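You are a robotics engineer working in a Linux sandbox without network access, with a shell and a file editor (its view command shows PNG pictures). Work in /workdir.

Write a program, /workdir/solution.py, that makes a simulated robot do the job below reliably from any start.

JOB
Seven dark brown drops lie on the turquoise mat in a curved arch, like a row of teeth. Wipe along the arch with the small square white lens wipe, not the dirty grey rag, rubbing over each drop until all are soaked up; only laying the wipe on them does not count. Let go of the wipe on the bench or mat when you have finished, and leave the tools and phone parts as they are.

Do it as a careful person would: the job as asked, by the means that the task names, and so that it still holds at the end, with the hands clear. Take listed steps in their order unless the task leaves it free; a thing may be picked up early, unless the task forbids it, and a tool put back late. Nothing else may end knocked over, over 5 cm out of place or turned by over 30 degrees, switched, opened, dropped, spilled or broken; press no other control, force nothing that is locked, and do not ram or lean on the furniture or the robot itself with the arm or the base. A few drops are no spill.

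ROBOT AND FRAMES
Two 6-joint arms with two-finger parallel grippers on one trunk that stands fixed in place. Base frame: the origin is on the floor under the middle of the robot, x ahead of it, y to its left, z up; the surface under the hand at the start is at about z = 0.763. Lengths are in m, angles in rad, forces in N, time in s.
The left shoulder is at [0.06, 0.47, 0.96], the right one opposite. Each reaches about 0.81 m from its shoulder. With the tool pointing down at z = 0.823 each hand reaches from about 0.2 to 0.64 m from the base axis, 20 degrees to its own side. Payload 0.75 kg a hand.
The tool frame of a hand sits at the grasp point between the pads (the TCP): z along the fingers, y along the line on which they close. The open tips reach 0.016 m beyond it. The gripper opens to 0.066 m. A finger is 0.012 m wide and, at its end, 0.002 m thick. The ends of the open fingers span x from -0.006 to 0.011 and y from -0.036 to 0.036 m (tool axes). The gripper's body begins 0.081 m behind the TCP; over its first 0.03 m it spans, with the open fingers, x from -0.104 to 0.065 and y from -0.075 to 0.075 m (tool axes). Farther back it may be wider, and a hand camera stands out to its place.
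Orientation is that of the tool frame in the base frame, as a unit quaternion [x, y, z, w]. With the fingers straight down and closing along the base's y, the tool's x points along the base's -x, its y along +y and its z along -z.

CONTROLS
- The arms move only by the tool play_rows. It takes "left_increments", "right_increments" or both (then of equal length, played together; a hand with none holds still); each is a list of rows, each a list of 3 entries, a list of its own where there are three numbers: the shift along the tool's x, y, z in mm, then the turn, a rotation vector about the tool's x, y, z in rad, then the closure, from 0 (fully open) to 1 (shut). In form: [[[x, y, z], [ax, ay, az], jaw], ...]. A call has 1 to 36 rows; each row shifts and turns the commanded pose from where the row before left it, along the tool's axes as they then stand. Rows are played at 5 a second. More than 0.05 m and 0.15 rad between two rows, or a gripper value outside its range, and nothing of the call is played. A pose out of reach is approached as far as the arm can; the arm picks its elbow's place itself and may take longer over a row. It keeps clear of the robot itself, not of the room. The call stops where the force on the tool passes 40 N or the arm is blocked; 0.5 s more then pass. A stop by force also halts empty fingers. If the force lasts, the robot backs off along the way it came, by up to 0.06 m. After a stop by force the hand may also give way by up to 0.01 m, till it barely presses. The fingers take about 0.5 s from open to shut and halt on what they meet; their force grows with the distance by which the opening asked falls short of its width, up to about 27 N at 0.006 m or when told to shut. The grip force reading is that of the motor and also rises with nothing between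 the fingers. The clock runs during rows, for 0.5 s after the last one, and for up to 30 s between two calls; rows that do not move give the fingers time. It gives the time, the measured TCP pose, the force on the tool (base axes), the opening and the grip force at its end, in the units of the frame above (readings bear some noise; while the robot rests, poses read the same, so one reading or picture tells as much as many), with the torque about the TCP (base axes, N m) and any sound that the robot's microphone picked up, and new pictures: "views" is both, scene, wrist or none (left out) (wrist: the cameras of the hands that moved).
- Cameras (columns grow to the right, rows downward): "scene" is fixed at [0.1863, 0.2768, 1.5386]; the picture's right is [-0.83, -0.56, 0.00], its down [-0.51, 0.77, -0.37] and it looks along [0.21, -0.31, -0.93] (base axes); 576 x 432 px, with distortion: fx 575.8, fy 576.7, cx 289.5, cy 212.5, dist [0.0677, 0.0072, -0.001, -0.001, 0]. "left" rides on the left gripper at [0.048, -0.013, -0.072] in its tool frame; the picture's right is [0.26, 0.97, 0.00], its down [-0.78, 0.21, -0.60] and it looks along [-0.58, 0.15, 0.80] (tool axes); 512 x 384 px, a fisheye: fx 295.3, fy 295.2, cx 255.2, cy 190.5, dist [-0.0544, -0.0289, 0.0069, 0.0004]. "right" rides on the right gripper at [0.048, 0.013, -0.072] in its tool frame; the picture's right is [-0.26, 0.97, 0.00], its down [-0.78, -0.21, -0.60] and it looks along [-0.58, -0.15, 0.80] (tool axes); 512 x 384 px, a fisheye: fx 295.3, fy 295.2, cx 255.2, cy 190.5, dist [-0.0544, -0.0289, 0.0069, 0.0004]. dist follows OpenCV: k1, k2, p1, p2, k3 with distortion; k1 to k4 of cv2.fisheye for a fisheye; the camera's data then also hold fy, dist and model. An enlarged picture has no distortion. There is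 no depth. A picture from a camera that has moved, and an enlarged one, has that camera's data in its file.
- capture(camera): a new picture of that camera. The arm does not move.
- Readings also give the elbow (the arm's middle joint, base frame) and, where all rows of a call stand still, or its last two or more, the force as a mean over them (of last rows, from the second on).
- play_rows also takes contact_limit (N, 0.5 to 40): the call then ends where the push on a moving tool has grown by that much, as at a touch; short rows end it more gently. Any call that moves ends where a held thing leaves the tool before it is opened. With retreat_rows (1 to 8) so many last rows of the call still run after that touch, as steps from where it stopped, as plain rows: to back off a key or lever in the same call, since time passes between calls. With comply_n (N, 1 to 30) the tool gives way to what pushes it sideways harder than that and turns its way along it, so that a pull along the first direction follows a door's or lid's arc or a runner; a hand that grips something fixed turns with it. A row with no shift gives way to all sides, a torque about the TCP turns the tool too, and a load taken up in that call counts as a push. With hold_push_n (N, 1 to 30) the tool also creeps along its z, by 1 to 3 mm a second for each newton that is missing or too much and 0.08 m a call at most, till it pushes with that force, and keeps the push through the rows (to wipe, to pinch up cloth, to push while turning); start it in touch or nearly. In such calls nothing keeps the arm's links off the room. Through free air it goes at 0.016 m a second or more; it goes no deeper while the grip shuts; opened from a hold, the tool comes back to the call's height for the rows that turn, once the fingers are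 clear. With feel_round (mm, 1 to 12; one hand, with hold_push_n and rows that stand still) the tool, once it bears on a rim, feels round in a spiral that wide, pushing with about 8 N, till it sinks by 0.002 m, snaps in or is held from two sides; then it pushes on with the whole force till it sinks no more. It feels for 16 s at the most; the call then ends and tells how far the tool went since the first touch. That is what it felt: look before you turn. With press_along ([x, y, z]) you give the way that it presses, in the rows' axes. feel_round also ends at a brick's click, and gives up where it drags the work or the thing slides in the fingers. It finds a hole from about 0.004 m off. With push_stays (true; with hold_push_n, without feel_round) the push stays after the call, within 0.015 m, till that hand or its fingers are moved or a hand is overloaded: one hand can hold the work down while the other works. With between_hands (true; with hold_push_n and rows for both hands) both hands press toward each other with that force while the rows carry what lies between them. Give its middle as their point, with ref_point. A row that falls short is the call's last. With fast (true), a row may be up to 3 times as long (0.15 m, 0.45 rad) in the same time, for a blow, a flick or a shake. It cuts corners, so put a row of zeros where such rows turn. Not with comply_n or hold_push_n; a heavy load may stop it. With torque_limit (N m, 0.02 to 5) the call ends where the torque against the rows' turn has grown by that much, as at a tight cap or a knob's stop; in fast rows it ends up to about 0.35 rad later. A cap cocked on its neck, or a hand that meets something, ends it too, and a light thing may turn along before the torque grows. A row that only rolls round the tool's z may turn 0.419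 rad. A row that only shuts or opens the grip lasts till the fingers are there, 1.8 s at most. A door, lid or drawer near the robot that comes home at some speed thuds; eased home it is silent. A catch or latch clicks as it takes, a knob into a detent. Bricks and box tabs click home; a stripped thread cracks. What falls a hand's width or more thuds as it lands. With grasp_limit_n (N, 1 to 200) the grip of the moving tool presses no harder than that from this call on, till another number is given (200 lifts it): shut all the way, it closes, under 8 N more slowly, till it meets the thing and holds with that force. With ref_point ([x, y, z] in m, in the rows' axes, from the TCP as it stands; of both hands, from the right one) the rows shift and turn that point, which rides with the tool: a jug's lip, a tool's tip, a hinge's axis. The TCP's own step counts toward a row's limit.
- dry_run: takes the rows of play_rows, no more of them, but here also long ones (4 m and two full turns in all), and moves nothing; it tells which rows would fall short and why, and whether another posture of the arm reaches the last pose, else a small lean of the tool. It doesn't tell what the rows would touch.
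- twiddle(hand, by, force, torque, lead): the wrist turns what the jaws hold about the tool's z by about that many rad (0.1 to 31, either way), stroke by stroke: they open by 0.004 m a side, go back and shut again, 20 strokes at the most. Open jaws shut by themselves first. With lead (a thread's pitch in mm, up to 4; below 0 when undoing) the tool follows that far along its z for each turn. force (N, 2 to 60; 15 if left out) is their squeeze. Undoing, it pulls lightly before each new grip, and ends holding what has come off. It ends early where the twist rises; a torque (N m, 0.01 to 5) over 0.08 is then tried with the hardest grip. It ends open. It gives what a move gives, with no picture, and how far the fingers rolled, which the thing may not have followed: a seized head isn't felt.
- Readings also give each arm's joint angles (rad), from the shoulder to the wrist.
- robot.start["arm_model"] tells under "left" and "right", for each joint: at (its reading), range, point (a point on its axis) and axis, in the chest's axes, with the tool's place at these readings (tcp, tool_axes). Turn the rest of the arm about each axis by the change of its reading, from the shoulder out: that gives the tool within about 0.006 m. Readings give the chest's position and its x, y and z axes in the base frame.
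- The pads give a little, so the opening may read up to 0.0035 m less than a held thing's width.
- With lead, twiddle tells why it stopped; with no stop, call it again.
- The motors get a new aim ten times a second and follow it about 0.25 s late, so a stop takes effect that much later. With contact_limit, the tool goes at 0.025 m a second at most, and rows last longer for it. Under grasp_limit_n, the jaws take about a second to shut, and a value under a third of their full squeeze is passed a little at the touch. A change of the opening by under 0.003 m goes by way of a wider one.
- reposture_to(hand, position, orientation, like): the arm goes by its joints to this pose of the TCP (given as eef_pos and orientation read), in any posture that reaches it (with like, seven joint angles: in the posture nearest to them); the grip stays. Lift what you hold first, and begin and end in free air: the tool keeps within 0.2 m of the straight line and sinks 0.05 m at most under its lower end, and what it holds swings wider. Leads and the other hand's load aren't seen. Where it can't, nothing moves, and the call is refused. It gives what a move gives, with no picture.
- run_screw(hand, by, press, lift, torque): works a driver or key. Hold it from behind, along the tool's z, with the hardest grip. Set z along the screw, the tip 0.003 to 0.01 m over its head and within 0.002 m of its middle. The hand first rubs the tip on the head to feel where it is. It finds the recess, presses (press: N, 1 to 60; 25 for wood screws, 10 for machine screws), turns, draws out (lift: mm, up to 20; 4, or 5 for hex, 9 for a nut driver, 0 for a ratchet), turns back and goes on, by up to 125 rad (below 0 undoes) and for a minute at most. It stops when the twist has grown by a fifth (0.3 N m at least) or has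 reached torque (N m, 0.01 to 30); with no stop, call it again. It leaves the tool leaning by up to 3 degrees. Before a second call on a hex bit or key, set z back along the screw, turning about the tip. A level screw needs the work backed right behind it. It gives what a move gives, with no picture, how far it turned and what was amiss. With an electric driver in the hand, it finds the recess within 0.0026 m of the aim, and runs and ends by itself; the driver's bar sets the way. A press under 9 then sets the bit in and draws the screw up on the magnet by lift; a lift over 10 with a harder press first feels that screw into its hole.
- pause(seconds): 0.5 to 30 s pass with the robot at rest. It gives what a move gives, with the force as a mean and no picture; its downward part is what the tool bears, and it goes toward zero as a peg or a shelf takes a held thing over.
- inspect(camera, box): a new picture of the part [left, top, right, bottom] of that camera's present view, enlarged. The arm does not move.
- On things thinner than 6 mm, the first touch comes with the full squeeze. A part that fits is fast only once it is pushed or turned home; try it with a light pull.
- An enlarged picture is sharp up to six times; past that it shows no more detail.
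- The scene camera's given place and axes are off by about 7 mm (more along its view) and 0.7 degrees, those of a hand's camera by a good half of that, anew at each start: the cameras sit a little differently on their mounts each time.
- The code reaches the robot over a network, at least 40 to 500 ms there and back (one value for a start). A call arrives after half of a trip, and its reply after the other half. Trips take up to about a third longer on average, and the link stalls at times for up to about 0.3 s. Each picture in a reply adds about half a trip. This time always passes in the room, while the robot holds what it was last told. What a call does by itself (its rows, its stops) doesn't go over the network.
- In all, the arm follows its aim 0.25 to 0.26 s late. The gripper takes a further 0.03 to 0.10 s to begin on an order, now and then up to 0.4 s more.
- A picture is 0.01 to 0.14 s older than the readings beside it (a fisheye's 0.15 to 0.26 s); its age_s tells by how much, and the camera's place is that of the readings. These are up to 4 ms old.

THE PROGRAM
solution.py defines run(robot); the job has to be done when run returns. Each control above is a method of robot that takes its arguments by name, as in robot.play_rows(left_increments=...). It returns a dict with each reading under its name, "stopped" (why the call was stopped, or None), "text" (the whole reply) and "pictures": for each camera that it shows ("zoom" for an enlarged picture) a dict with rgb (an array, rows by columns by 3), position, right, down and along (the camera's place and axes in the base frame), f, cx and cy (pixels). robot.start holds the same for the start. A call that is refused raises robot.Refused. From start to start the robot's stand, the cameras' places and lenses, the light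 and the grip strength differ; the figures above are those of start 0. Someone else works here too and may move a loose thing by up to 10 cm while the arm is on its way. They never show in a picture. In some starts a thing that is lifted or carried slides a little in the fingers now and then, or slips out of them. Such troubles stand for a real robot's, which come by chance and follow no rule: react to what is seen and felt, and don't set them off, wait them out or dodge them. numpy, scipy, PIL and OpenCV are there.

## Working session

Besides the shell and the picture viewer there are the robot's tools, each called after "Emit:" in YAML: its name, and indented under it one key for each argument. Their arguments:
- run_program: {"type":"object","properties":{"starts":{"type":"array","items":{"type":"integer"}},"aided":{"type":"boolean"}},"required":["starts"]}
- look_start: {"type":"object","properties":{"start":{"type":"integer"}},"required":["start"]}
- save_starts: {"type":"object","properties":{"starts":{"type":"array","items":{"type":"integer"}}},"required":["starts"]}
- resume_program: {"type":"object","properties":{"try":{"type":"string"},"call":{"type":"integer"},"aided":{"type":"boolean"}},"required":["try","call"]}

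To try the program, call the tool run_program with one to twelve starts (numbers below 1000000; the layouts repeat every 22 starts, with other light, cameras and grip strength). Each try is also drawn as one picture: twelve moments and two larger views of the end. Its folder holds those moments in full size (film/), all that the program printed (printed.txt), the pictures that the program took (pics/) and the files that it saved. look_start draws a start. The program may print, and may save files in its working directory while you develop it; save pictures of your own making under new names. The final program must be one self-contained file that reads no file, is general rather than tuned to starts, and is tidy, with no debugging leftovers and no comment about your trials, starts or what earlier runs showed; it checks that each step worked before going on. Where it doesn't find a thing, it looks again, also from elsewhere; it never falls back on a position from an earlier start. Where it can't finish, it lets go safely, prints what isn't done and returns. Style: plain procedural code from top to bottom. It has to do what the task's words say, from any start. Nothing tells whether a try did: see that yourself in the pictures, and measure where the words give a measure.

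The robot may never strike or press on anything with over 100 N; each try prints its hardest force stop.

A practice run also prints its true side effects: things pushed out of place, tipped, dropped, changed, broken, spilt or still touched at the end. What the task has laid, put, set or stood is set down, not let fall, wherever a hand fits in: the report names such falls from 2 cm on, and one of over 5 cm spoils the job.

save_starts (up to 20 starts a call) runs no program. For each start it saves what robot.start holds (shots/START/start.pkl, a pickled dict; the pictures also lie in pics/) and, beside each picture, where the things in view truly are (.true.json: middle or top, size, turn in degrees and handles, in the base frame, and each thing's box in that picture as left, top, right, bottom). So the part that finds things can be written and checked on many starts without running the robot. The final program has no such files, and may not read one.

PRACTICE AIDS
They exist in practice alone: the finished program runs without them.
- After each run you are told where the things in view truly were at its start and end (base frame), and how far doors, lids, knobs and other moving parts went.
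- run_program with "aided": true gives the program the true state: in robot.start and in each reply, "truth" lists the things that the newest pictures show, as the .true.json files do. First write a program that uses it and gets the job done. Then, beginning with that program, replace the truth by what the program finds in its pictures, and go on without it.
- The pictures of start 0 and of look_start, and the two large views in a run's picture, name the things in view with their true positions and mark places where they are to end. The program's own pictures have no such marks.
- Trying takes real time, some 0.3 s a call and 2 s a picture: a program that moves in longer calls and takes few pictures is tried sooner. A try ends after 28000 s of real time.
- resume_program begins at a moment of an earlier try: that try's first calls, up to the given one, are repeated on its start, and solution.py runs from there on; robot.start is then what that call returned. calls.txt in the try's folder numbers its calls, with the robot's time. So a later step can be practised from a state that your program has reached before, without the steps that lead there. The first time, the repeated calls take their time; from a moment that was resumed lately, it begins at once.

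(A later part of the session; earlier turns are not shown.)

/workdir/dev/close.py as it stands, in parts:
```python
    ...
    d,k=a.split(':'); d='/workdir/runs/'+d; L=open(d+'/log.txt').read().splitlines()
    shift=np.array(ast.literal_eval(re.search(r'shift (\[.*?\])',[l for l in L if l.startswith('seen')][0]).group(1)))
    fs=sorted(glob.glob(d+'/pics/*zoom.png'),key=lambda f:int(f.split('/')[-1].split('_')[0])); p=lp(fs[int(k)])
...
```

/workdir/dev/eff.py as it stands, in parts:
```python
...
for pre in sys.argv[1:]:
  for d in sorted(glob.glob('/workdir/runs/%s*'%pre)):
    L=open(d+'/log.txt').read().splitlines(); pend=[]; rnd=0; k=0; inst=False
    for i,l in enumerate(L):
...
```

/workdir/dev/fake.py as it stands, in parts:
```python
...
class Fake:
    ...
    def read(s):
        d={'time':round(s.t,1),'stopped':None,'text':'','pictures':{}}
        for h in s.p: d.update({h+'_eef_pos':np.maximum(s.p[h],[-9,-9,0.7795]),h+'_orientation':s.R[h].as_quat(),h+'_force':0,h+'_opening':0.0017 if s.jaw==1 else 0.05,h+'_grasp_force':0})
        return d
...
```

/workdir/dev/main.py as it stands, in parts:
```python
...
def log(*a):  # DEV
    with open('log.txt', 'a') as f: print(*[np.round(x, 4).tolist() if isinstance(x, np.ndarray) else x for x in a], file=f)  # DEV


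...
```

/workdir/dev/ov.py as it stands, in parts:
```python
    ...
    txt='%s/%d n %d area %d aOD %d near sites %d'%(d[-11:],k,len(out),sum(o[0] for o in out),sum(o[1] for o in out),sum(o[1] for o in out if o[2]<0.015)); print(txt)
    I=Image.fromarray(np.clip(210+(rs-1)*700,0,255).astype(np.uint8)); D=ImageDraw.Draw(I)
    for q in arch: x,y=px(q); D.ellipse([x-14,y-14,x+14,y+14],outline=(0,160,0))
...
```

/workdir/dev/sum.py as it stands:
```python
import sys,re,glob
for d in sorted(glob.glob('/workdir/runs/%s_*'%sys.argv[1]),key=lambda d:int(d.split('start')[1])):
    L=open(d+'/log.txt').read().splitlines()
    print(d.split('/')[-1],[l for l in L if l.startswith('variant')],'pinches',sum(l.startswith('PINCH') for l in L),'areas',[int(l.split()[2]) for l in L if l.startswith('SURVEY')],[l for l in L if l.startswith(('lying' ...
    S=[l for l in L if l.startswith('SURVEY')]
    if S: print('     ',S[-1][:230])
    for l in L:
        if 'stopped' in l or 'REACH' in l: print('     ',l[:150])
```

Emit:
run_program:
  starts: [41,44,46,47,48,49,50,51]

```text
start 41: the program ran to its end; ended at 541 s after 228 calls; force stops 0; side effects: none; picture: runs/045_start41/film.png
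truly, at the start (base frame, m): lens wipe middle [0.39, 0.24, 0.764], its own corners [[0.365, 0.292, 0.767], [0.343, 0.206, 0.763], [0.415, 0.189, 0.764], [0.436, 0.274, 0.766]], 100% lying open; steel spatula middle [0.358, -0.054, 0.765], turned 54.0 degrees; black tweezers arm middle [0.396, -0.049, 0.767], turned to 3.0 degrees (shut 3.0, open 0.0); black tweezers middle [0.403, -0.045, 0.764], turned 29.0 degrees; glue crumb middle [0.347, -0.119, 0.764], turned -90.0 degrees; glue syringe plunger middle [0.417, -0.058, 0.766], slid to 0.0 (shut 0.0, open 0.019); glue syringe middle [0.449, -0.039, 0.766], turned -150.0 degrees; flux syringe plunger middle [0.387, -0.14, 0.766], slid to 0.0 (shut 0.0, open 0.019); steel spudger middle [0.442, -0.08, 0.766], turned 23.0 degrees; flux syringe middle [0.424, -0.129, 0.766], turned -164.0 degrees; data plug middle [0.341, -0.181, 0.768], turned 165.0 degrees; film tab middle [0.397, 0.336, 0.76], turned -90.0 degrees; steel tweezers arm middle [0.413, -0.158, 0.767], turned to 3.0 degrees (shut 3.0, open 0.0); steel tweezers middle [0.419, -0.156, 0.764], turned 16.0 degrees; new screen middle [0.443, 0.38, 0.769], turned -178.0 degrees; backlight panel middle [0.427, 0.375, 0.761], turned -177.0 degrees
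truly, at the end (base frame, m): lens wipe middle [0.364, 0.233, 0.764], its own corners [[0.369, 0.237, 0.764], [0.375, 0.243, 0.763], [0.373, 0.222, 0.764], [0.358, 0.223, 0.765]], 10% lying open; contact strip middle [0.344, 0.427, 0.76], turned -90.0 degrees; contact strip middle [0.338, 0.429, 0.76], turned -90.0 degrees; tape wad middle [0.341, 0.442, 0.761], turned -90.0 degrees; laminator lid middle [0.436, 0.602, 0.861], turned to -0.0 degrees (shut 0.0, open 100.0); new screen middle [0.443, 0.38, 0.769], turned -178.0 degrees; laminator power switch middle [0.297, 0.575, 0.809], turned to -12.0 degrees (shut -12.0, open 12.0); backlight panel middle [0.427, 0.375, 0.761], turned -177.0 degrees; open phone frame middle [0.435, 0.378, 0.765], turned 179.0 degrees; film tab middle [0.397, 0.336, 0.76], turned -90.0 degrees; vacuum laminator middle [0.435, 0.602, 0.806], turned -90.0 degrees; side key middle [0.447, 0.287, 0.766], turned -90.0 degrees; spray pump middle [0.635, 0.427, 0.924], slid to -0.0 (shut 0.0, open 0.006); foil scrap middle [0.532, 0.439, 0.76], turned -90.0 degrees; nine key middle [0.551, 0.411, 0.774], slid to -0.0 (shut 0.0, open 0.001); six key middle [0.551, 0.404, 0.774], slid to -0.0 (shut 0.0, open 0.001)
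truly, parts that move: black tweezers arm turns from 3 (shut) to 0 (open) degrees: 3 at the start, 3 to 3 on the way, 3 at the end; glue syringe plunger slides from 0 (shut) to 19 (open) mm: 0 at the start, 0 to 0 on the way, 0 at the end; flux syringe plunger slides from 0 (shut) to 19 (open) mm: 0 at the start, 0 to 0 on the way, 0 at the end; steel tweezers arm turns from 3 (shut) to 0 (open) degrees: 3 at the start, 3 to 3 on the way, 3 at the end; spray pump slides from 0 (shut) to 6 (open) mm: -0 at the start, -0 to -0 on the way, -0 at the end; laminator lid turns from 0 (shut) to 100 (open) degrees: -0 at the start, -0 to -0 on the way, -0 at the end; laminator power switch turns from -12 (shut) to 12 (open) degrees: -12 at the start, -12 to -12 on the way, -12 at the end; six key slides from 0 (shut) to 1 (open) mm: -0 at the start, -0 to -0 on the way, -0 at the end
Not done: 5 droplet(s), 192 mm2 in all, are left on the mat.

start 44: the program ran to its end; ended at 375 s after 180 calls; force stops 0; side effects: none; picture: runs/045_start44/film.png
truly, at the start (base frame, m): lens wipe middle [0.39, 0.19, 0.764], its own corners [[0.365, 0.242, 0.767], [0.343, 0.157, 0.763], [0.415, 0.139, 0.764], [0.436, 0.224, 0.766]], 100% lying open; contact strip middle [0.338, 0.379, 0.76], turned -90.0 degrees; contact strip middle [0.343, 0.377, 0.76], turned -90.0 degrees; tape wad middle [0.341, 0.392, 0.761], turned -90.0 degrees; film tab middle [0.397, 0.286, 0.76], turned -90.0 degrees; new screen middle [0.442, 0.33, 0.769], turned -178.0 degrees; backlight panel middle [0.426, 0.325, 0.761], turned -177.0 degrees; open phone frame middle [0.435, 0.328, 0.765], turned 179.0 degrees; black tweezers arm middle [0.396, -0.099, 0.767], turned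 to 3.0 degrees (shut 3.0, open 0.0); steel spatula middle [0.358, -0.104, 0.765], turned 54.0 degrees; black tweezers middle [0.403, -0.095, 0.764], turned 29.0 degrees; glue syringe plunger middle [0.417, -0.107, 0.766], slid to 0.0 (shut 0.0, open 0.019); glue syringe middle [0.449, -0.089, 0.766], turned -150.0 degrees; laminator power switch middle [0.297, 0.525, 0.809], turned to -12.0 degrees (shut -12.0, open 12.0); tape scrap middle [0.49, -0.064, 0.763], turned -90.0 degrees; steel spudger middle [0.442, -0.13, 0.766], turned 23.0 degrees
truly, at the end (base frame, m): lens wipe middle [0.357, 0.178, 0.764], its own corners [[0.371, 0.177, 0.765], [0.376, 0.178, 0.763], [0.358, 0.172, 0.764], [0.358, 0.175, 0.764]], 10% lying open; laminator lid middle [0.436, 0.552, 0.861], turned to -0.0 degrees (shut 0.0, open 100.0); tape wad middle [0.341, 0.392, 0.761], turned -90.0 degrees; contact strip middle [0.343, 0.377, 0.76], turned -90.0 degrees; contact strip middle [0.338, 0.379, 0.76], turned -90.0 degrees; vacuum laminator middle [0.435, 0.552, 0.806], turned -90.0 degrees; new screen middle [0.442, 0.33, 0.769], turned -178.0 degrees; open phone frame middle [0.435, 0.328, 0.765], turned 179.0 degrees; backlight panel middle [0.426, 0.325, 0.761], turned -177.0 degrees; film tab middle [0.397, 0.286, 0.76], turned -90.0 degrees; foil scrap middle [0.532, 0.389, 0.76], turned -90.0 degrees; plastic spacer middle [0.537, 0.399, 0.761], turned -90.0 degrees; hash key middle [0.552, 0.367, 0.774], slid to -0.0 (shut 0.0, open 0.001); nine key middle [0.551, 0.361, 0.774], slid to -0.0 (shut 0.0, open 0.001); six key middle [0.55, 0.354, 0.774], slid to -0.0 (shut 0.0, open 0.001); three key middle [0.55, 0.347, 0.774], slid to -0.0 (shut 0.0, open 0.001)
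truly, parts that move: black tweezers arm turns from 3 (shut) to 0 (open) degrees: 3 at the start, 3 to 3 on the way, 3 at the end; glue syringe plunger slides from 0 (shut) to 19 (open) mm: 0 at the start, 0 to 0 on the way, 0 at the end; laminator power switch turns from -12 (shut) to 12 (open) degrees: -12 at the start, -12 to -12 on the way, -12 at the end; laminator lid turns from 0 (shut) to 100 (open) degrees: -0 at the start, -0 to -0 on the way, -0 at the end; laminator start button slides from 0 (shut) to 2 (open) mm: -0 at the start, -0 to -0 on the way, -0 at the end; spray pump slides from 0 (shut) to 6 (open) mm: -0 at the start, -0 to -0 on the way, -0 at the end; okay key slides from 0 (shut) to 1 (open) mm: -0 at the start, -0 to -0 on the way, -0 at the end; hash key slides from 0 (shut) to 1 (open) mm: -0 at the start, -0 to -0 on the way, -0 at the end
Not done: 5 droplet(s), 84 mm2 in all, are left on the mat.

start 46: the program ran to its end; ended at 455 s after 176 calls; force stops 0; side effects: none; picture: runs/045_start46/film.png
truly, at the start (base frame, m): lens wipe middle [0.39, 0.24, 0.764], its own corners [[0.365, 0.292, 0.767], [0.343, 0.206, 0.763], [0.415, 0.189, 0.764], [0.436, 0.274, 0.766]], 100% lying open; steel spatula middle [0.358, -0.054, 0.765], turned 54.0 degrees; black tweezers arm middle [0.396, -0.049, 0.767], turned to 3.0 degrees (shut 3.0, open 0.0); black tweezers middle [0.403, -0.045, 0.764], turned 29.0 degrees; glue crumb middle [0.347, -0.119, 0.764], turned -90.0 degrees; glue syringe plunger middle [0.417, -0.058, 0.766], slid to 0.0 (shut 0.0, open 0.019); glue syringe middle [0.449, -0.039, 0.766], turned -150.0 degrees; steel spudger middle [0.442, -0.08, 0.766], turned 23.0 degrees; flux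 syringe middle [0.424, -0.129, 0.766], turned -164.0 degrees; data plug middle [0.341, -0.181, 0.768], turned 165.0 degrees; steel tweezers arm middle [0.413, -0.158, 0.767], turned to 3.0 degrees (shut 3.0, open 0.0); steel tweezers middle [0.419, -0.156, 0.764], turned 16.0 degrees; tape scrap middle [0.49, -0.014, 0.763], turned -90.0 degrees; abrasive pad middle [0.358, -0.213, 0.767], turned -91.0 degrees; crumpled tape middle [0.519, 0.019, 0.773], turned -91.0 degrees; memory card middle [0.511, 0.066, 0.763], turned -90.0 degrees
truly, at the end (base frame, m): lens wipe middle [0.354, 0.236, 0.764], its own corners [[0.361, 0.232, 0.764], [0.361, 0.244, 0.764], [0.351, 0.227, 0.763], [0.367, 0.226, 0.763]], 10% lying open; laminator lid middle [0.436, 0.602, 0.861], turned to -0.0 degrees (shut 0.0, open 100.0); contact strip middle [0.344, 0.427, 0.76], turned -90.0 degrees; tape wad middle [0.341, 0.442, 0.761], turned -90.0 degrees; contact strip middle [0.338, 0.429, 0.76], turned -90.0 degrees; new screen middle [0.443, 0.38, 0.769], turned -178.0 degrees; open phone frame middle [0.435, 0.378, 0.765], turned 179.0 degrees; backlight panel middle [0.427, 0.375, 0.761], turned -177.0 degrees; laminator power switch middle [0.297, 0.575, 0.809], turned to -12.0 degrees (shut -12.0, open 12.0); film tab middle [0.397, 0.336, 0.76], turned -90.0 degrees; vacuum laminator middle [0.435, 0.602, 0.806], turned -90.0 degrees; laminator start button middle [0.301, 0.62, 0.81], slid to -0.0 (shut 0.0, open 0.002); spray pump middle [0.635, 0.427, 0.924], slid to -0.0 (shut 0.0, open 0.006); side key middle [0.447, 0.287, 0.766], turned -90.0 degrees; foil scrap middle [0.532, 0.439, 0.76], turned -90.0 degrees; nine key middle [0.551, 0.411, 0.774], slid to -0.0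 (shut 0.0, open 0.001)
truly, parts that move: black tweezers arm turns from 3 (shut) to 0 (open) degrees: 3 at the start, 3 to 3 on the way, 3 at the end; glue syringe plunger slides from 0 (shut) to 19 (open) mm: 0 at the start, 0 to 0 on the way, 0 at the end; steel tweezers arm turns from 3 (shut) to 0 (open) degrees: 3 at the start, 3 to 3 on the way, 3 at the end; laminator lid turns from 0 (shut) to 100 (open) degrees: -0 at the start, -0 to -0 on the way, -0 at the end; spray pump slides from 0 (shut) to 6 (open) mm: -0 at the start, -0 to -0 on the way, -0 at the end; laminator power switch turns from -12 (shut) to 12 (open) degrees: -12 at the start, -12 to -12 on the way, -12 at the end; three key slides from 0 (shut) to 1 (open) mm: -0 at the start, -0 to -0 on the way, -0 at the end; six key slides from 0 (shut) to 1 (open) mm: -0 at the start, -0 to -0 on the way, -0 at the end
Not done: 2 droplet(s), 33 mm2 in all, are left on the mat.

start 47: the program ran to its end; ended at 400 s after 200 calls; force stops 0; side effects: none; picture: runs/045_start47/film.png
truly, at the start (base frame, m): lens wipe middle [0.39, 0.19, 0.764], its own corners [[0.365, 0.242, 0.767], [0.343, 0.156, 0.763], [0.415, 0.139, 0.764], [0.436, 0.224, 0.766]], 100% lying open; spray pump middle [0.635, 0.377, 0.924], slid to -0.0 (shut 0.0, open 0.006); new screen middle [0.443, 0.33, 0.769], turned -178.0 degrees; open phone frame middle [0.435, 0.328, 0.765], turned 179.0 degrees; steel spatula middle [0.358, -0.104, 0.765], turned 54.0 degrees; backlight panel middle [0.426, 0.325, 0.761], turned -177.0 degrees; film tab middle [0.397, 0.286, 0.76], turned -90.0 degrees; black tweezers arm middle [0.396, -0.099, 0.767], turned to 3.0 degrees (shut 3.0, open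 0.0); black tweezers middle [0.403, -0.095, 0.764], turned 29.0 degrees; laminator lid middle [0.436, 0.552, 0.861], turned to -0.0 degrees (shut 0.0, open 100.0); glue syringe plunger middle [0.417, -0.108, 0.766], slid to 0.0 (shut 0.0, open 0.019); charging port flex middle [0.484, 0.216, 0.766], turned -118.0 degrees; three key middle [0.55, 0.347, 0.774], slid to -0.0 (shut 0.0, open 0.001); glue crumb middle [0.347, -0.169, 0.764], turned -90.0 degrees; tape wad middle [0.341, 0.392, 0.761], turned -90.0 degrees; six key middle [0.551, 0.354, 0.774], slid to -0.0 (shut 0.0, open 0.001)
truly, at the end (base frame, m): lens wipe middle [0.372, 0.172, 0.764], its own corners [[0.367, 0.171, 0.763], [0.375, 0.17, 0.763], [0.377, 0.176, 0.763], [0.369, 0.177, 0.764]], 6% lying open; laminator lid middle [0.436, 0.552, 0.861], turned to -0.0 degrees (shut 0.0, open 100.0); laminator power switch middle [0.297, 0.525, 0.809], turned to -12.0 degrees (shut -12.0, open 12.0); tape wad middle [0.341, 0.392, 0.761], turned -90.0 degrees; contact strip middle [0.344, 0.377, 0.76], turned -90.0 degrees; contact strip middle [0.338, 0.379, 0.76], turned -90.0 degrees; vacuum laminator middle [0.435, 0.552, 0.806], turned -90.0 degrees; new screen middle [0.443, 0.33, 0.769], turned -178.0 degrees; open phone frame middle [0.435, 0.328, 0.765], turned 179.0 degrees; backlight panel middle [0.426, 0.325, 0.761], turned -177.0 degrees; film tab middle [0.397, 0.286, 0.76], turned -90.0 degrees; spray pump middle [0.635, 0.377, 0.924], slid to -0.0 (shut 0.0, open 0.006); foil scrap middle [0.532, 0.389, 0.76], turned -90.0 degrees; plastic spacer middle [0.537, 0.399, 0.761], turned -90.0 degrees; six key middle [0.551, 0.354, 0.774], slid to -0.0 (shut 0.0, open 0.001); three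 key middle [0.55, 0.347, 0.774], slid to -0.0 (shut 0.0, open 0.001)
truly, parts that move: spray pump slides from 0 (shut) to 6 (open) mm: -0 at the start, -0 to -0 on the way, -0 at the end; black tweezers arm turns from 3 (shut) to 0 (open) degrees: 3 at the start, 3 to 3 on the way, 3 at the end; laminator lid turns from 0 (shut) to 100 (open) degrees: -0 at the start, -0 to -0 on the way, -0 at the end; glue syringe plunger slides from 0 (shut) to 19 (open) mm: 0 at the start, 0 to 0 on the way, 0 at the end; three key slides from 0 (shut) to 1 (open) mm: -0 at the start, -0 to -0 on the way, -0 at the end; six key slides from 0 (shut) to 1 (open) mm: -0 at the start, -0 to -0 on the way, -0 at the end; okay key slides from 0 (shut) to 1 (open) mm: -0 at the start, -0 to -0 on the way, -0 at the end; two key slides from 0 (shut) to 1 (open) mm: -0 at the start, -0 to -0 on the way, -0 at the end
Not done: 5 droplet(s), 157 mm2 in all, are left on the mat.

start 48: the program ran to its end; ended at 442 s after 192 calls; force stops 0; side effects: none; picture: runs/045_start48/film.png
truly, at the start (base frame, m): lens wipe middle [0.34, 0.24, 0.764], its own corners [[0.315, 0.292, 0.767], [0.293, 0.206, 0.763], [0.365, 0.189, 0.764], [0.386, 0.274, 0.766]], 100% lying open; spray pump middle [0.585, 0.427, 0.924], slid to -0.0 (shut 0.0, open 0.006); new screen middle [0.393, 0.38, 0.769], turned -178.0 degrees; open phone frame middle [0.385, 0.378, 0.765], turned 179.0 degrees; backlight panel middle [0.377, 0.375, 0.761], turned -177.0 degrees; laminator lid middle [0.386, 0.602, 0.861], turned to -0.0 degrees (shut 0.0, open 100.0); nine key middle [0.501, 0.411, 0.774], slid to -0.0 (shut 0.0, open 0.001); six key middle [0.501, 0.404, 0.774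], slid to -0.0 (shut 0.0, open 0.001); hash key middle [0.502, 0.417, 0.774], slid to -0.0 (shut 0.0, open 0.001); three key middle [0.5, 0.397, 0.774], slid to -0.0 (shut 0.0, open 0.001); foil scrap middle [0.482, 0.439, 0.76], turned -90.0 degrees; black tweezers arm middle [0.346, -0.049, 0.767], turned to 3.0 degrees (shut 3.0, open 0.0); plastic spacer middle [0.487, 0.449, 0.761], turned -90.0 degrees; glue syringe plunger middle [0.367, -0.058, 0.766], slid to 0.0 (shut 0.0, open 0.019); eight key middle [0.514, 0.41, 0.774], slid to -0.0 (shut 0.0, open 0.001); zero key middle [0.514, 0.416, 0.774], slid to -0.0 (shut 0.0, open 0.001)
truly, at the end (base frame, m): lens wipe middle [0.325, 0.258, 0.764], its own corners [[0.34, 0.258, 0.763], [0.325, 0.261, 0.763], [0.328, 0.246, 0.765], [0.332, 0.245, 0.763]], 11% lying open; laminator lid middle [0.386, 0.602, 0.861], turned to -0.0 degrees (shut 0.0, open 100.0); new screen middle [0.393, 0.38, 0.769], turned -178.0 degrees; open phone frame middle [0.385, 0.378, 0.765], turned 179.0 degrees; backlight panel middle [0.377, 0.375, 0.761], turned -177.0 degrees; contact strip middle [0.294, 0.427, 0.76], turned -90.0 degrees; tape wad middle [0.291, 0.442, 0.761], turned -90.0 degrees; contact strip middle [0.288, 0.429, 0.76], turned -90.0 degrees; film tab middle [0.347, 0.336, 0.76], turned -90.0 degrees; vacuum laminator middle [0.385, 0.602, 0.806], turned -90.0 degrees; nine key middle [0.501, 0.411, 0.774], slid to -0.0 (shut 0.0, open 0.001); six key middle [0.501, 0.404, 0.774], slid to -0.0 (shut 0.0, open 0.001); three key middle [0.5, 0.397, 0.774], slid to -0.0 (shut 0.0, open 0.001); hash key middle [0.502, 0.417, 0.774], slid to -0.0 (shut 0.0, open 0.001); foil scrap middle [0.482, 0.439, 0.76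], turned -90.0 degrees; plastic spacer middle [0.487, 0.449, 0.761], turned -90.0 degrees
truly, parts that move: spray pump slides from 0 (shut) to 6 (open) mm: -0 at the start, -0 to -0 on the way, -0 at the end; laminator lid turns from 0 (shut) to 100 (open) degrees: -0 at the start, -0 to -0 on the way, -0 at the end; nine key slides from 0 (shut) to 1 (open) mm: -0 at the start, -0 to -0 on the way, -0 at the end; six key slides from 0 (shut) to 1 (open) mm: -0 at the start, -0 to -0 on the way, -0 at the end; hash key slides from 0 (shut) to 1 (open) mm: -0 at the start, -0 to -0 on the way, -0 at the end; three key slides from 0 (shut) to 1 (open) mm: -0 at the start, -0 to -0 on the way, -0 at the end; black tweezers arm turns from 3 (shut) to 0 (open) degrees: 3 at the start, 3 to 3 on the way, 3 at the end; glue syringe plunger slides from 0 (shut) to 19 (open) mm: 0 at the start, 0 to 0 on the way, 0 at the end
Not done: 3 droplet(s), 126 mm2 in all, are left on the mat.

start 49: the program ran to its end; ended at 513 s after 223 calls; force stops 0; side effects: none; picture: runs/045_start49/film.png
truly, at the start (base frame, m): lens wipe middle [0.39, 0.24, 0.764], its own corners [[0.365, 0.292, 0.767], [0.343, 0.206, 0.763], [0.415, 0.189, 0.764], [0.436, 0.274, 0.766]], 100% lying open; steel spatula middle [0.358, -0.054, 0.765], turned 54.0 degrees; laminator lid middle [0.436, 0.602, 0.861], turned to -0.0 degrees (shut 0.0, open 100.0); black tweezers arm middle [0.396, -0.049, 0.767], turned to 3.0 degrees (shut 3.0, open 0.0); tape wad middle [0.341, 0.442, 0.761], turned -90.0 degrees; contact strip middle [0.344, 0.427, 0.76], turned -90.0 degrees; black tweezers middle [0.403, -0.045, 0.764], turned 29.0 degrees; contact strip middle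 [0.338, 0.429, 0.76], turned -90.0 degrees; laminator power switch middle [0.297, 0.575, 0.809], turned to -12.0 degrees (shut -12.0, open 12.0); new screen middle [0.443, 0.38, 0.769], turned -178.0 degrees; glue syringe plunger middle [0.417, -0.058, 0.766], slid to 0.0 (shut 0.0, open 0.019); open phone frame middle [0.435, 0.378, 0.765], turned 179.0 degrees; backlight panel middle [0.427, 0.375, 0.761], turned -177.0 degrees; glue syringe middle [0.449, -0.039, 0.766], turned -150.0 degrees; film tab middle [0.397, 0.336, 0.76], turned -90.0 degrees; vacuum laminator middle [0.435, 0.602, 0.806], turned -90.0 degrees
truly, at the end (base frame, m): lens wipe middle [0.359, 0.245, 0.764], its own corners [[0.361, 0.256, 0.763], [0.361, 0.247, 0.763], [0.353, 0.241, 0.763], [0.356, 0.243, 0.763]], 5% lying open; contact strip middle [0.344, 0.427, 0.76], turned -90.0 degrees; laminator lid middle [0.436, 0.602, 0.861], turned to -0.0 degrees (shut 0.0, open 100.0); tape wad middle [0.341, 0.442, 0.761], turned -90.0 degrees; contact strip middle [0.338, 0.429, 0.76], turned -90.0 degrees; new screen middle [0.443, 0.38, 0.769], turned -178.0 degrees; open phone frame middle [0.435, 0.378, 0.765], turned 179.0 degrees; backlight panel middle [0.427, 0.375, 0.761], turned -177.0 degrees; laminator power switch middle [0.297, 0.575, 0.809], turned to -12.0 degrees (shut -12.0, open 12.0); film tab middle [0.397, 0.336, 0.76], turned -90.0 degrees; vacuum laminator middle [0.435, 0.602, 0.806], turned -90.0 degrees; spray pump middle [0.635, 0.427, 0.924], slid to -0.0 (shut 0.0, open 0.006); three key middle [0.55, 0.397, 0.774], slid to -0.0 (shut 0.0, open 0.001); plastic spacer middle [0.537, 0.449, 0.761], turned -90.0 degrees; charging port flex middle [0.484, 0.266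, 0.766], turned -118.0 degrees; five key middle [0.563, 0.403, 0.774], slid to -0.0 (shut 0.0, open 0.001)
truly, parts that move: laminator lid turns from 0 (shut) to 100 (open) degrees: -0 at the start, -0 to -0 on the way, -0 at the end; black tweezers arm turns from 3 (shut) to 0 (open) degrees: 3 at the start, 3 to 3 on the way, 3 at the end; laminator power switch turns from -12 (shut) to 12 (open) degrees: -12 at the start, -12 to -12 on the way, -12 at the end; glue syringe plunger slides from 0 (shut) to 19 (open) mm: 0 at the start, 0 to 0 on the way, 0 at the end; nine key slides from 0 (shut) to 1 (open) mm: -0 at the start, -0 to -0 on the way, -0 at the end; six key slides from 0 (shut) to 1 (open) mm: -0 at the start, -0 to -0 on the way, -0 at the end; three key slides from 0 (shut) to 1 (open) mm: -0 at the start, -0 to -0 on the way, -0 at the end; zero key slides from 0 (shut) to 1 (open) mm: -0 at the start, -0 to -0 on the way, -0 at the end
Not done: 5 droplet(s), 114 mm2 in all, are left on the mat.

start 50: the program ran to its end; ended at 532 s after 226 calls; force stops 0; side effects: none; picture: runs/045_start50/film.png
truly, at the start (base frame, m): lens wipe middle [0.39, 0.19, 0.764], its own corners [[0.365, 0.242, 0.767], [0.343, 0.156, 0.763], [0.415, 0.139, 0.764], [0.436, 0.224, 0.766]], 100% lying open; spray pump middle [0.635, 0.377, 0.924], slid to -0.0 (shut 0.0, open 0.006); laminator lid middle [0.436, 0.552, 0.861], turned to -0.0 degrees (shut 0.0, open 100.0); steel spatula middle [0.358, -0.104, 0.765], turned 54.0 degrees; new screen middle [0.443, 0.33, 0.769], turned -178.0 degrees; black tweezers arm middle [0.396, -0.099, 0.767], turned to 3.0 degrees (shut 3.0, open 0.0); black tweezers middle [0.403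, -0.095, 0.764], turned 29.0 degrees; open phone frame middle [0.435, 0.328, 0.765], turned 179.0 degrees; glue syringe plunger middle [0.417, -0.108, 0.766], slid to 0.0 (shut 0.0, open 0.019); backlight panel middle [0.426, 0.325, 0.761], turned -177.0 degrees; glue syringe middle [0.449, -0.089, 0.766], turned -150.0 degrees; nine key middle [0.551, 0.361, 0.774], slid to -0.0 (shut 0.0, open 0.001); glue crumb middle [0.347, -0.169, 0.764], turned -90.0 degrees; six key middle [0.551, 0.354, 0.774], slid to -0.0 (shut 0.0, open 0.001); hash key middle [0.552, 0.367, 0.774], slid to -0.0 (shut 0.0, open 0.001); three key middle [0.55, 0.347, 0.774], slid to -0.0 (shut 0.0, open 0.001)
truly, at the end (base frame, m): lens wipe middle [0.349, 0.194, 0.764], its own corners [[0.348, 0.19, 0.765], [0.36, 0.196, 0.763], [0.359, 0.193, 0.763], [0.35, 0.19, 0.764]], 6% lying open; laminator lid middle [0.436, 0.552, 0.861], turned to -0.0 degrees (shut 0.0, open 100.0); laminator power switch middle [0.297, 0.525, 0.809], turned to -12.0 degrees (shut -12.0, open 12.0); tape wad middle [0.341, 0.392, 0.761], turned -90.0 degrees; contact strip middle [0.344, 0.377, 0.76], turned -90.0 degrees; contact strip middle [0.338, 0.379, 0.76], turned -90.0 degrees; vacuum laminator middle [0.435, 0.552, 0.806], turned -90.0 degrees; new screen middle [0.443, 0.33, 0.769], turned -178.0 degrees; open phone frame middle [0.435, 0.328, 0.765], turned 179.0 degrees; backlight panel middle [0.426, 0.325, 0.761], turned -177.0 degrees; film tab middle [0.397, 0.286, 0.76], turned -90.0 degrees; foil scrap middle [0.532, 0.389, 0.76], turned -90.0 degrees; plastic spacer middle [0.537, 0.399, 0.761], turned -90.0 degrees; hash key middle [0.552, 0.367, 0.774], slid to -0.0 (shut 0.0, open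 0.001); nine key middle [0.551, 0.361, 0.774], slid to -0.0 (shut 0.0, open 0.001); six key middle [0.551, 0.354, 0.774], slid to -0.0 (shut 0.0, open 0.001)
truly, parts that move: spray pump slides from 0 (shut) to 6 (open) mm: -0 at the start, -0 to -0 on the way, -0 at the end; laminator lid turns from 0 (shut) to 100 (open) degrees: -0 at the start, -0 to -0 on the way, -0 at the end; black tweezers arm turns from 3 (shut) to 0 (open) degrees: 3 at the start, 3 to 3 on the way, 3 at the end; glue syringe plunger slides from 0 (shut) to 19 (open) mm: 0 at the start, 0 to 0 on the way, 0 at the end; nine key slides from 0 (shut) to 1 (open) mm: -0 at the start, -0 to -0 on the way, -0 at the end; six key slides from 0 (shut) to 1 (open) mm: -0 at the start, -0 to -0 on the way, -0 at the end; hash key slides from 0 (shut) to 1 (open) mm: -0 at the start, -0 to -0 on the way, -0 at the end; three key slides from 0 (shut) to 1 (open) mm: -0 at the start, -0 to -0 on the way, -0 at the end
Not done: 4 droplet(s), 91 mm2 in all, are left on the mat.

start 51: the program ran to its end; ended at 453 s after 198 calls; force stops 0; side effects: none; picture: runs/045_start51/film.png
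truly, at the start (base frame, m): lens wipe middle [0.34, 0.24, 0.764], its own corners [[0.315, 0.292, 0.767], [0.293, 0.207, 0.763], [0.365, 0.189, 0.764], [0.386, 0.274, 0.766]], 100% lying open; black tweezers arm middle [0.346, -0.049, 0.767], turned to 3.0 degrees (shut 3.0, open 0.0); glue syringe plunger middle [0.367, -0.057, 0.766], slid to 0.0 (shut 0.0, open 0.019); glue syringe middle [0.399, -0.039, 0.766], turned -150.0 degrees; black tweezers middle [0.353, -0.045, 0.764], turned 29.0 degrees; spray pump middle [0.585, 0.427, 0.924], slid to -0.0 (shut 0.0, open 0.006); steel spatula middle [0.308, -0.054, 0.765], turned 54.0 degrees; steel spudger middle [0.392, -0.08, 0.766], turned 23.0 degrees; tape scrap middle [0.44, -0.014, 0.763], turned -90.0 degrees; crumpled tape middle [0.469, 0.019, 0.773], turned -91.0 degrees; polariser film middle [0.478, -0.028, 0.769], turned -90.0 degrees; flux syringe middle [0.374, -0.129, 0.766], turned -164.0 degrees; glue crumb middle [0.297, -0.119, 0.764], turned -90.0 degrees; new screen middle [0.392, 0.38, 0.769], turned -178.0 degrees; memory card middle [0.461, 0.066, 0.763], turned -90.0 degrees; flux syringe plunger middle [0.337, -0.14, 0.766], slid to 0.0 (shut 0.0, open 0.019)
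truly, at the end (base frame, m): lens wipe middle [0.32, 0.224, 0.764], its own corners [[0.319, 0.228, 0.764], [0.307, 0.228, 0.763], [0.324, 0.235, 0.763], [0.322, 0.236, 0.764]], 10% lying open; laminator lid middle [0.386, 0.602, 0.861], turned to -0.0 degrees (shut 0.0, open 100.0); new screen middle [0.392, 0.38, 0.769], turned -178.0 degrees; open phone frame middle [0.385, 0.378, 0.765], turned 179.0 degrees; backlight panel middle [0.376, 0.375, 0.761], turned -177.0 degrees; contact strip middle [0.293, 0.427, 0.76], turned -90.0 degrees; tape wad middle [0.291, 0.442, 0.761], turned -90.0 degrees; contact strip middle [0.288, 0.429, 0.76], turned -90.0 degrees; film tab middle [0.347, 0.336, 0.76], turned -90.0 degrees; vacuum laminator middle [0.385, 0.602, 0.806], turned -90.0 degrees; three key middle [0.5, 0.397, 0.774], slid to -0.0 (shut 0.0, open 0.001); plastic spacer middle [0.487, 0.449, 0.761], turned -90.0 degrees; eight key middle [0.514, 0.41, 0.774], slid to -0.0 (shut 0.0, open 0.001); five key middle [0.513, 0.403, 0.774], slid to -0.0 (shut 0.0, open 0.001); zero key middle [0.514, 0.416, 0.774], slid to -0.0 (shut 0.0, open 0.001); two key middle [0.513, 0.397, 0.774], slid to -0.0 (shut 0.0, open 0.001)
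truly, parts that move: black tweezers arm turns from 3 (shut) to 0 (open) degrees: 3 at the start, 3 to 3 on the way, 3 at the end; glue syringe plunger slides from 0 (shut) to 19 (open) mm: 0 at the start, 0 to 0 on the way, 0 at the end; spray pump slides from 0 (shut) to 6 (open) mm: -0 at the start, -0 to -0 on the way, -0 at the end; flux syringe plunger slides from 0 (shut) to 19 (open) mm: 0 at the start, 0 to 0 on the way, 0 at the end; laminator lid turns from 0 (shut) to 100 (open) degrees: -0 at the start, -0 to -0 on the way, -0 at the end; three key slides from 0 (shut) to 1 (open) mm: -0 at the start, -0 to -0 on the way, -0 at the end; six key slides from 0 (shut) to 1 (open) mm: -0 at the start, -0 to -0 on the way, -0 at the end; nine key slides from 0 (shut) to 1 (open) mm: -0 at the start, -0 to -0 on the way, -0 at the end
Not done: 2 droplet(s), 56 mm2 in all, are left on the mat.
```

```bash
cd /workdir; python dev/sum.py 045 | cut -c1-300; python dev/ov.py 045_start41:-1: 045_start44:-1: 045_start46:-1: 045_start47:-1: 045_start48:-1: 045_start49:-1: 045_start50:-1: 045_start51:-1: | grep -v '^   '
```

```text
045_start41 [] pinches 1 areas [317, 164, 79, 87, 128, 167, 173, 177, 192] ['lying [0.4216, 0.2172] [0.4128, 0.2472] [0.3712, 0.2218]', 'lying [0.3934, 0.223] [0.3933, 0.2528] [0.3712, 0.2218]', 'lying [0.3608, 0.2209] [0.3618, 0.2238] [0.3712, 0.2218]']
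      SURVEY area 192 [(86, 0.437, 0.129), (47, 0.372, 0.214), (28, 0.419, 0.129), (17, 0.423, 0.053), (14, 0.353, 0.165)]
045_start44 [] pinches 1 areas [272, 158, 197, 216, 207, 190, 168, 161, 84] ['lying [0.3646, 0.1824] [0.3661, 0.1836] [0.3763, 0.178]']
      SURVEY area 84 [(27, 0.429, 0.009), (23, 0.444, 0.085), (16, 0.394, -0.017), (10, 0.449, 0.058), (8, 0.369, 0.113)]
045_start46 [] pinches 1 areas [548, 216, 111, 20, 36, 23, 44, 50, 33] ['lying [0.3561, 0.2331] [0.3598, 0.2354] [0.3732, 0.2288]']
      SURVEY area 33 [(29, 0.37, 0.163), (4, 0.444, 0.137)]
045_start47 [] pinches 1 areas [380, 379, 272, 215, 199, 274, 254, 282, 157] ['lying [0.3485, 0.18] None [0.3709, 0.1746]', 'lying [0.3488, 0.1803] None [0.3709, 0.1746]', 'lying [0.4148, 0.1574] [0.4053, 0.1893] [0.3709, 0.1746]', 'lying [0.4083, 0.1699] [0.4117, 0.1988] [0.3709, 0.1746]', 'lying [
      SURVEY area 157 [(63, 0.425, 0.006), (45, 0.335, -0.033), (26, 0.372, 0.169), (15, 0.325, -0.023), (8, 0.377, 0.052)]
045_start48 [] pinches 2 areas [412, 178, 162, 21, 54, 24, 60, 59, 126] ['lying [0.3801, 0.2386] [0.3748, 0.2682] [0.3225, 0.2433]', 'lying [0.3207, 0.2693] [0.3195, 0.2669] [0.3225, 0.2433]']
      SURVEY area 126 [(59, 0.391, 0.151), (43, 0.318, 0.026), (24, 0.351, 0.123)]
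045_start49 [] pinches 2 areas [468, 245, 118, 160, 125, 180, 153, 116, 114] ['lying None None [0.3649, 0.2298]', 'lying [0.3524, 0.2396] [0.3561, 0.24] [0.3649, 0.2298]']
      SURVEY area 114 [(68, 0.344, 0.177), (20, 0.362, 0.147), (15, 0.386, 0.07), (7, 0.402, 0.121), (5, 0.373, 0.024)]
045_start50 [] pinches 3 areas [351, 263, 175, 150, 72, 79, 84, 81, 91] ['lying [0.3486, 0.1985] [0.3546, 0.2001] [0.3728, 0.1844]']
      SURVEY area 91 [(43, 0.445, 0.064), (21, 0.398, 0.025), (20, 0.332, 0.213), (7, 0.444, 0.091)]
045_start51 [] pinches 1 areas [412, 253, 137, 77, 76, 48, 38, 64, 56] ['lying [0.3924, 0.2105] None [0.3257, 0.2204]', 'lying [0.3217, 0.2161] [0.3222, 0.2165] [0.3257, 0.2204]']
      SURVEY area 56 [(32, 0.397, 0.042), (25, 0.393, 0.128)]
045_start41/10 n 5 area 145 aOD 95 near sites 50
045_start44/10 n 3 area 26 aOD 16 near sites 9
045_start46/10 n 1 area 16 aOD 10 near sites 0
045_start47/10 n 5 area 110 aOD 85 near sites 37
045_start48/10 n 3 area 82 aOD 54 near sites 20
045_start49/10 n 5 area 92 aOD 75 near sites 8
045_start50/10 n 2 area 43 aOD 27 near sites 27
045_start51/10 n 1 area 9 aOD 4 near sites 0
```

View /tmp/o.png

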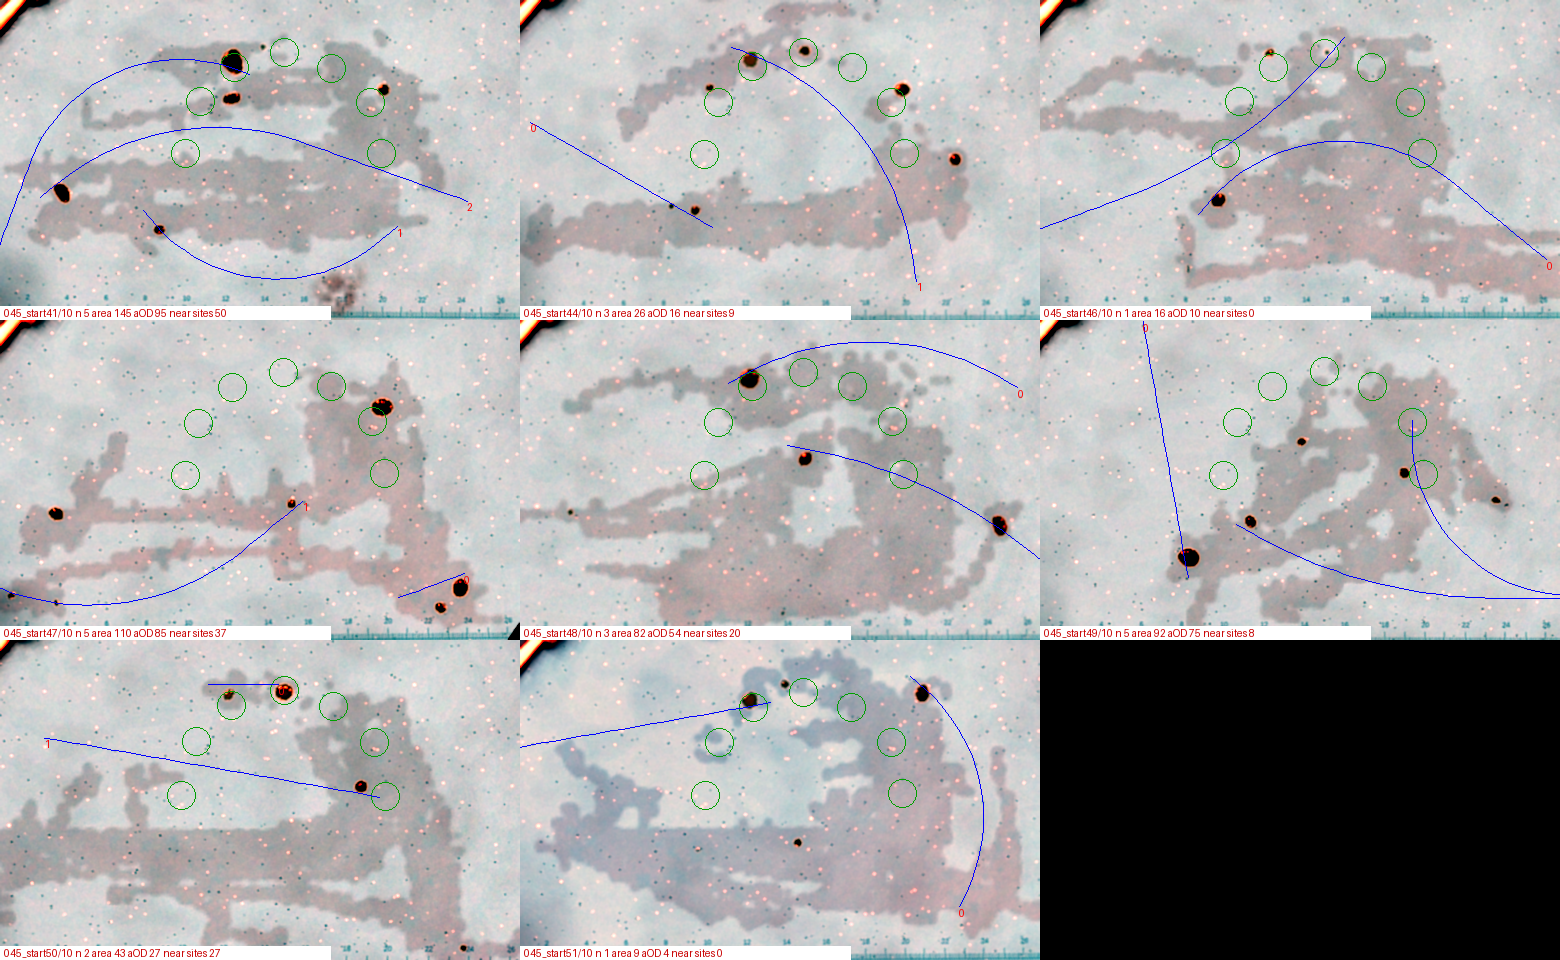

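```bash
cd /workdir; cat > dev/trk.py <<'E'
"""droplet history by spot: trk.py RUN...   marks: S stroke aimed at it, p passed within 15 mm, e stroke ended within 35 mm"""
import sys,re,ast,numpy as np
for d in sys.argv[1:]:
    L=open('/workdir/runs/'+d+'/log.txt').read().splitlines()
    arch=np.array(ast.literal_eval([l for l in L if l.startswith('arch [')][0][5:]))+np.array(ast.literal_eval(re.search(r'shift (\[.*?\])',[l for l in L if l.startswith('seen')][0]).group(1)))
    S=[];G=[[]]
    for l in L:
        if l.startswith('SURVEY'): S.append(ast.literal_eval(l[l.index('['):])); G.append([])
        if l.startswith('GLIDE'): G[-1].append(np.array(ast.literal_eval(l[6:])))
    spots=[]
    for s in S:
        for a,x,y in s:
            if not any(np.hypot(x-p[0],y-p[1])<0.008 for p in spots): spots.append(np.array([x,y]))
    print(d)
    for p in spots:
        A=[sum(a for a,x,y in s if np.hypot(x-p[0],y-p[1])<0.008) for s in S]
        if sum(a>0 for a in A)<2: continue
        t=''
        for k,a in enumerate(A):
            m=''
            if k:
                for g in G[k]:
                    if np.linalg.norm(g[min(2,len(g)-1)]-p)<0.009:
                        w=g[1]-g[0]; m+='S%d'%(np.degrees(np.arctan2(w[1],w[0]))%360/10+.5)
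                    elif np.linalg.norm(g[-1]-p)<0.035: m+='e'
                    elif np.linalg.norm(g-p,axis=1).min()<0.015: m+='p'
            t+='%-5s%3d '%(m,a) if k else '%3d '%a
        print('  (%4d,%4d)'%tuple(1000*(p-arch.mean(0))),t)
E
python dev/trk.py 045_start41 045_start44 045_start47 045_start48 045_start49 045_start50 045_start51
```

```text
045_start41
  (   5, -46) 140 S10   43 S22    0       33 S25   44 S34   52 S17   50 S9    18       17 
  (  24,   0)  74 S9    37 S29    0 p      0        0 p      0        0 p      0        0 
  (  17,  22)  11 p     39 S11p  35 S30   34 S8    57 S30   74 S7    83 S30  109 S7    86 
  ( -38,  44)   0 p     23       23 S22    0        0        0        0        0        0 
  (   1,  26)   0 p     13        9        0 p      0        0        0 p      7 p     28 
  ( -56, 115)   0        9       12 S24   11 S33    0        0        0        0 p      0 
  ( -61,  32)   0        0        0 p     10       10 p      0 p      0        0        0 
  ( -44, 112)   0 p      0        0 p      0 S33   16 S24   19       19       19 S31   47 
  ( -63,  67)   0        0        0 p      0        0 p     23 S26   21 S13   24 S22   14 
045_start44
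  (  21,  27) 103 S9    46 S25   22 p     44 S12   31 pS25  22 p     51 S7    47 S25   23 
  (  25,   4)  78 pS26  15 p     30 S30   42 pS26  43 S30p  58 S8     4        4 p     10 
  (   5, -49)  43 e     42       26 e     28 e     27       27 e     27       26       27 
  ( -29, -45)   5        5 p      0        0 e      0 p      0        0        0 p      0 
  ( -56,  52)   0        0 p     63 S32   21       21       21 p     29 S21   67 S6     8 
  ( -49, -72)   0 e      0 ep    57 S22   56 S1    60 S22   19       20 e      0        0 
  ( -48,  36)   0        0        0 p     24       24       25 S31   21        0        0 
  ( -29, -75)   0        0 ep     0 p      0 e      0 p     16       16       16       16 
045_start47
  (   3, -49) 159 S22   64       64       63       62       64       64       64       63 
  ( -47, 113)  77 S26   52 S34   26       26       26       26       26       26       26 
  ( -90, -75)   0 ee   263 S7   154 S7     0 p      0 e      0 e     87 S27    0 e     15 
  ( -83, 131)   0        0 e     30 e     46 e     57 S29   45 S25   50 e     55 S25    0 
  ( -86, -66)   0 e      0 p    154 S7    70 S7    50 e    139 S27   14 p    126 S29    0 
  ( -49,   0)   0        0        0        0        0        0 e     12       11 e      0 
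045_start48
  ( -85, -58) 100 S30   12       13       14 S6     0        0        0        0        0 
  (  25,   2)  76       30 S9     0        0 p      0 p      0 p      0 e      0 p      0 
  (  20,  27)  44       44 S11p  59 S7     6 S30   36 S13   24 S30   48 S13   48 S30   59 
  ( -19,   0)   0 pp    63 S7    70 S13    0        0        0        0 e     11 S26   24 
  ( -72,  61)   0 p     14       14 S8     0        0        0        0        0        0 
  (  26,  11)   0       30 pS9    6 p      0 p      0 p      0 p      0 pe     0 p      0 
045_start49
  (   3, -49) 342 S13  155 S17   56 S9    26 S25   26 S1    74 S25   45 S9     0 p      0 
  ( -67, -21)  88 S13    0        9        9        9        9        9 p      0 p      0 
  (  25,   1)  17 p     28 S10   32 S30   33 S10    0        0        0        0        0 
  ( -24, -36)   0 p     45 p      6        4        5 p      0        0        0 p     15 
  ( -44,  24)   0 pp    16       16 S11    0        0        0        0        0        0 
  ( -55,  43)   0 pp     0 p      0 p     54 S9    14       14 S1    14 S24    0 S24   20 
  ( -67,  66)   0 pe     0 p      0 p     18 p     54 S1    64 S22   69 S11   64 S1    68 
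  (  -9,   6)   0 p      0        0 p     16       18 S24   11       11 p      7        7 
  ( -40, -85)   0        0        0        0 p      0        0 pe     4        4        5 
045_start50
  (   2, -48) 193 S24   51 S23    0        0 e      0        0 e      0        0        0 
  ( -52,  55)  67 S22   30       28 S3     0        0        0        0        0        0 
  (  22,   0)  42 S8    10 e      0        0 p      0 e      0 pe     0        0 e     43 
  ( -49, 116)  26 p      0        0 p      0       28 S34p  24 S28    0        0        0 
  ( -37, -27)  11       10        9       10 e      0        0 e      0 p      0 p      0 
  ( -90, -67)   0 e     69 S7e    5 ep     0 p      0 e      0        0        0        0 
  ( -55, 132)   0 e     54 S0    62 S22   70 S32   13 pS22   0 p      0        0        0 
  ( -97, -81)   0 e      0 pe    30 S27   30 S27    0 e      0        0        0        0 
  (  27,   9)   0 p      0 e     28       27 S9     7 e      0 pe     0 p      0 e      0 
  ( -87, 147)   0 e      0 e     11       13       13 S30   17 S24   15 S11   18       20 
  ( -26, -41)   0        0        0        0 e     12       13 e     34 S7    26 S8    21 
  (  25,  25)   0 p      0 e      0        0 p      0 e     25 S10e  35 S11   37 S27    7 
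045_start51
  ( -51, 109) 154 S24   36 S33   44 S33    0        0        0        0        0        0 
  (   5, -48)  95 S10   88 S22   37 S31   42 S13   43 S13e  24 S1     0 p      0        0 
  (  19,  27)  25       24       25       25 S9    19 S30   24 S10   20 S30   29 S10   25 
  ( -51,   3)   7        6 p      0        0        0        0        0        0        0 
  ( -84, -86)   0 e     99 S6    30 S26    0 p      0        0        0        0 e      0 
  (  20, -57)   0        0 p      0 p      0 pe     0 pe     0 p     18 S12   35 S23   32 
```

```bash
cd /workdir; python - <<'E'
s=open('dev/ov.py').read()
s=s.replace("    I=Image.fromarray(np.clip(210+(rs-1)*700,0,255).astype(np.uint8));","    cur=cv2.GaussianBlur(r[...,2]+r[...,1],(0,0),1.8); old=globals().get('prev'); prev=cur\n    if old is None or globals().get('pd')!=d: pd=d; continue\n    I=Image.fromarray(np.clip(128+(cur/old-1)*3000,0,255).astype(np.uint8)).convert('RGB');")
open('dev/df.py','w').write(s)
E
python dev/df.py 045_start41:4: 045_start48:7: >/dev/null
```

```text
(no output)
```

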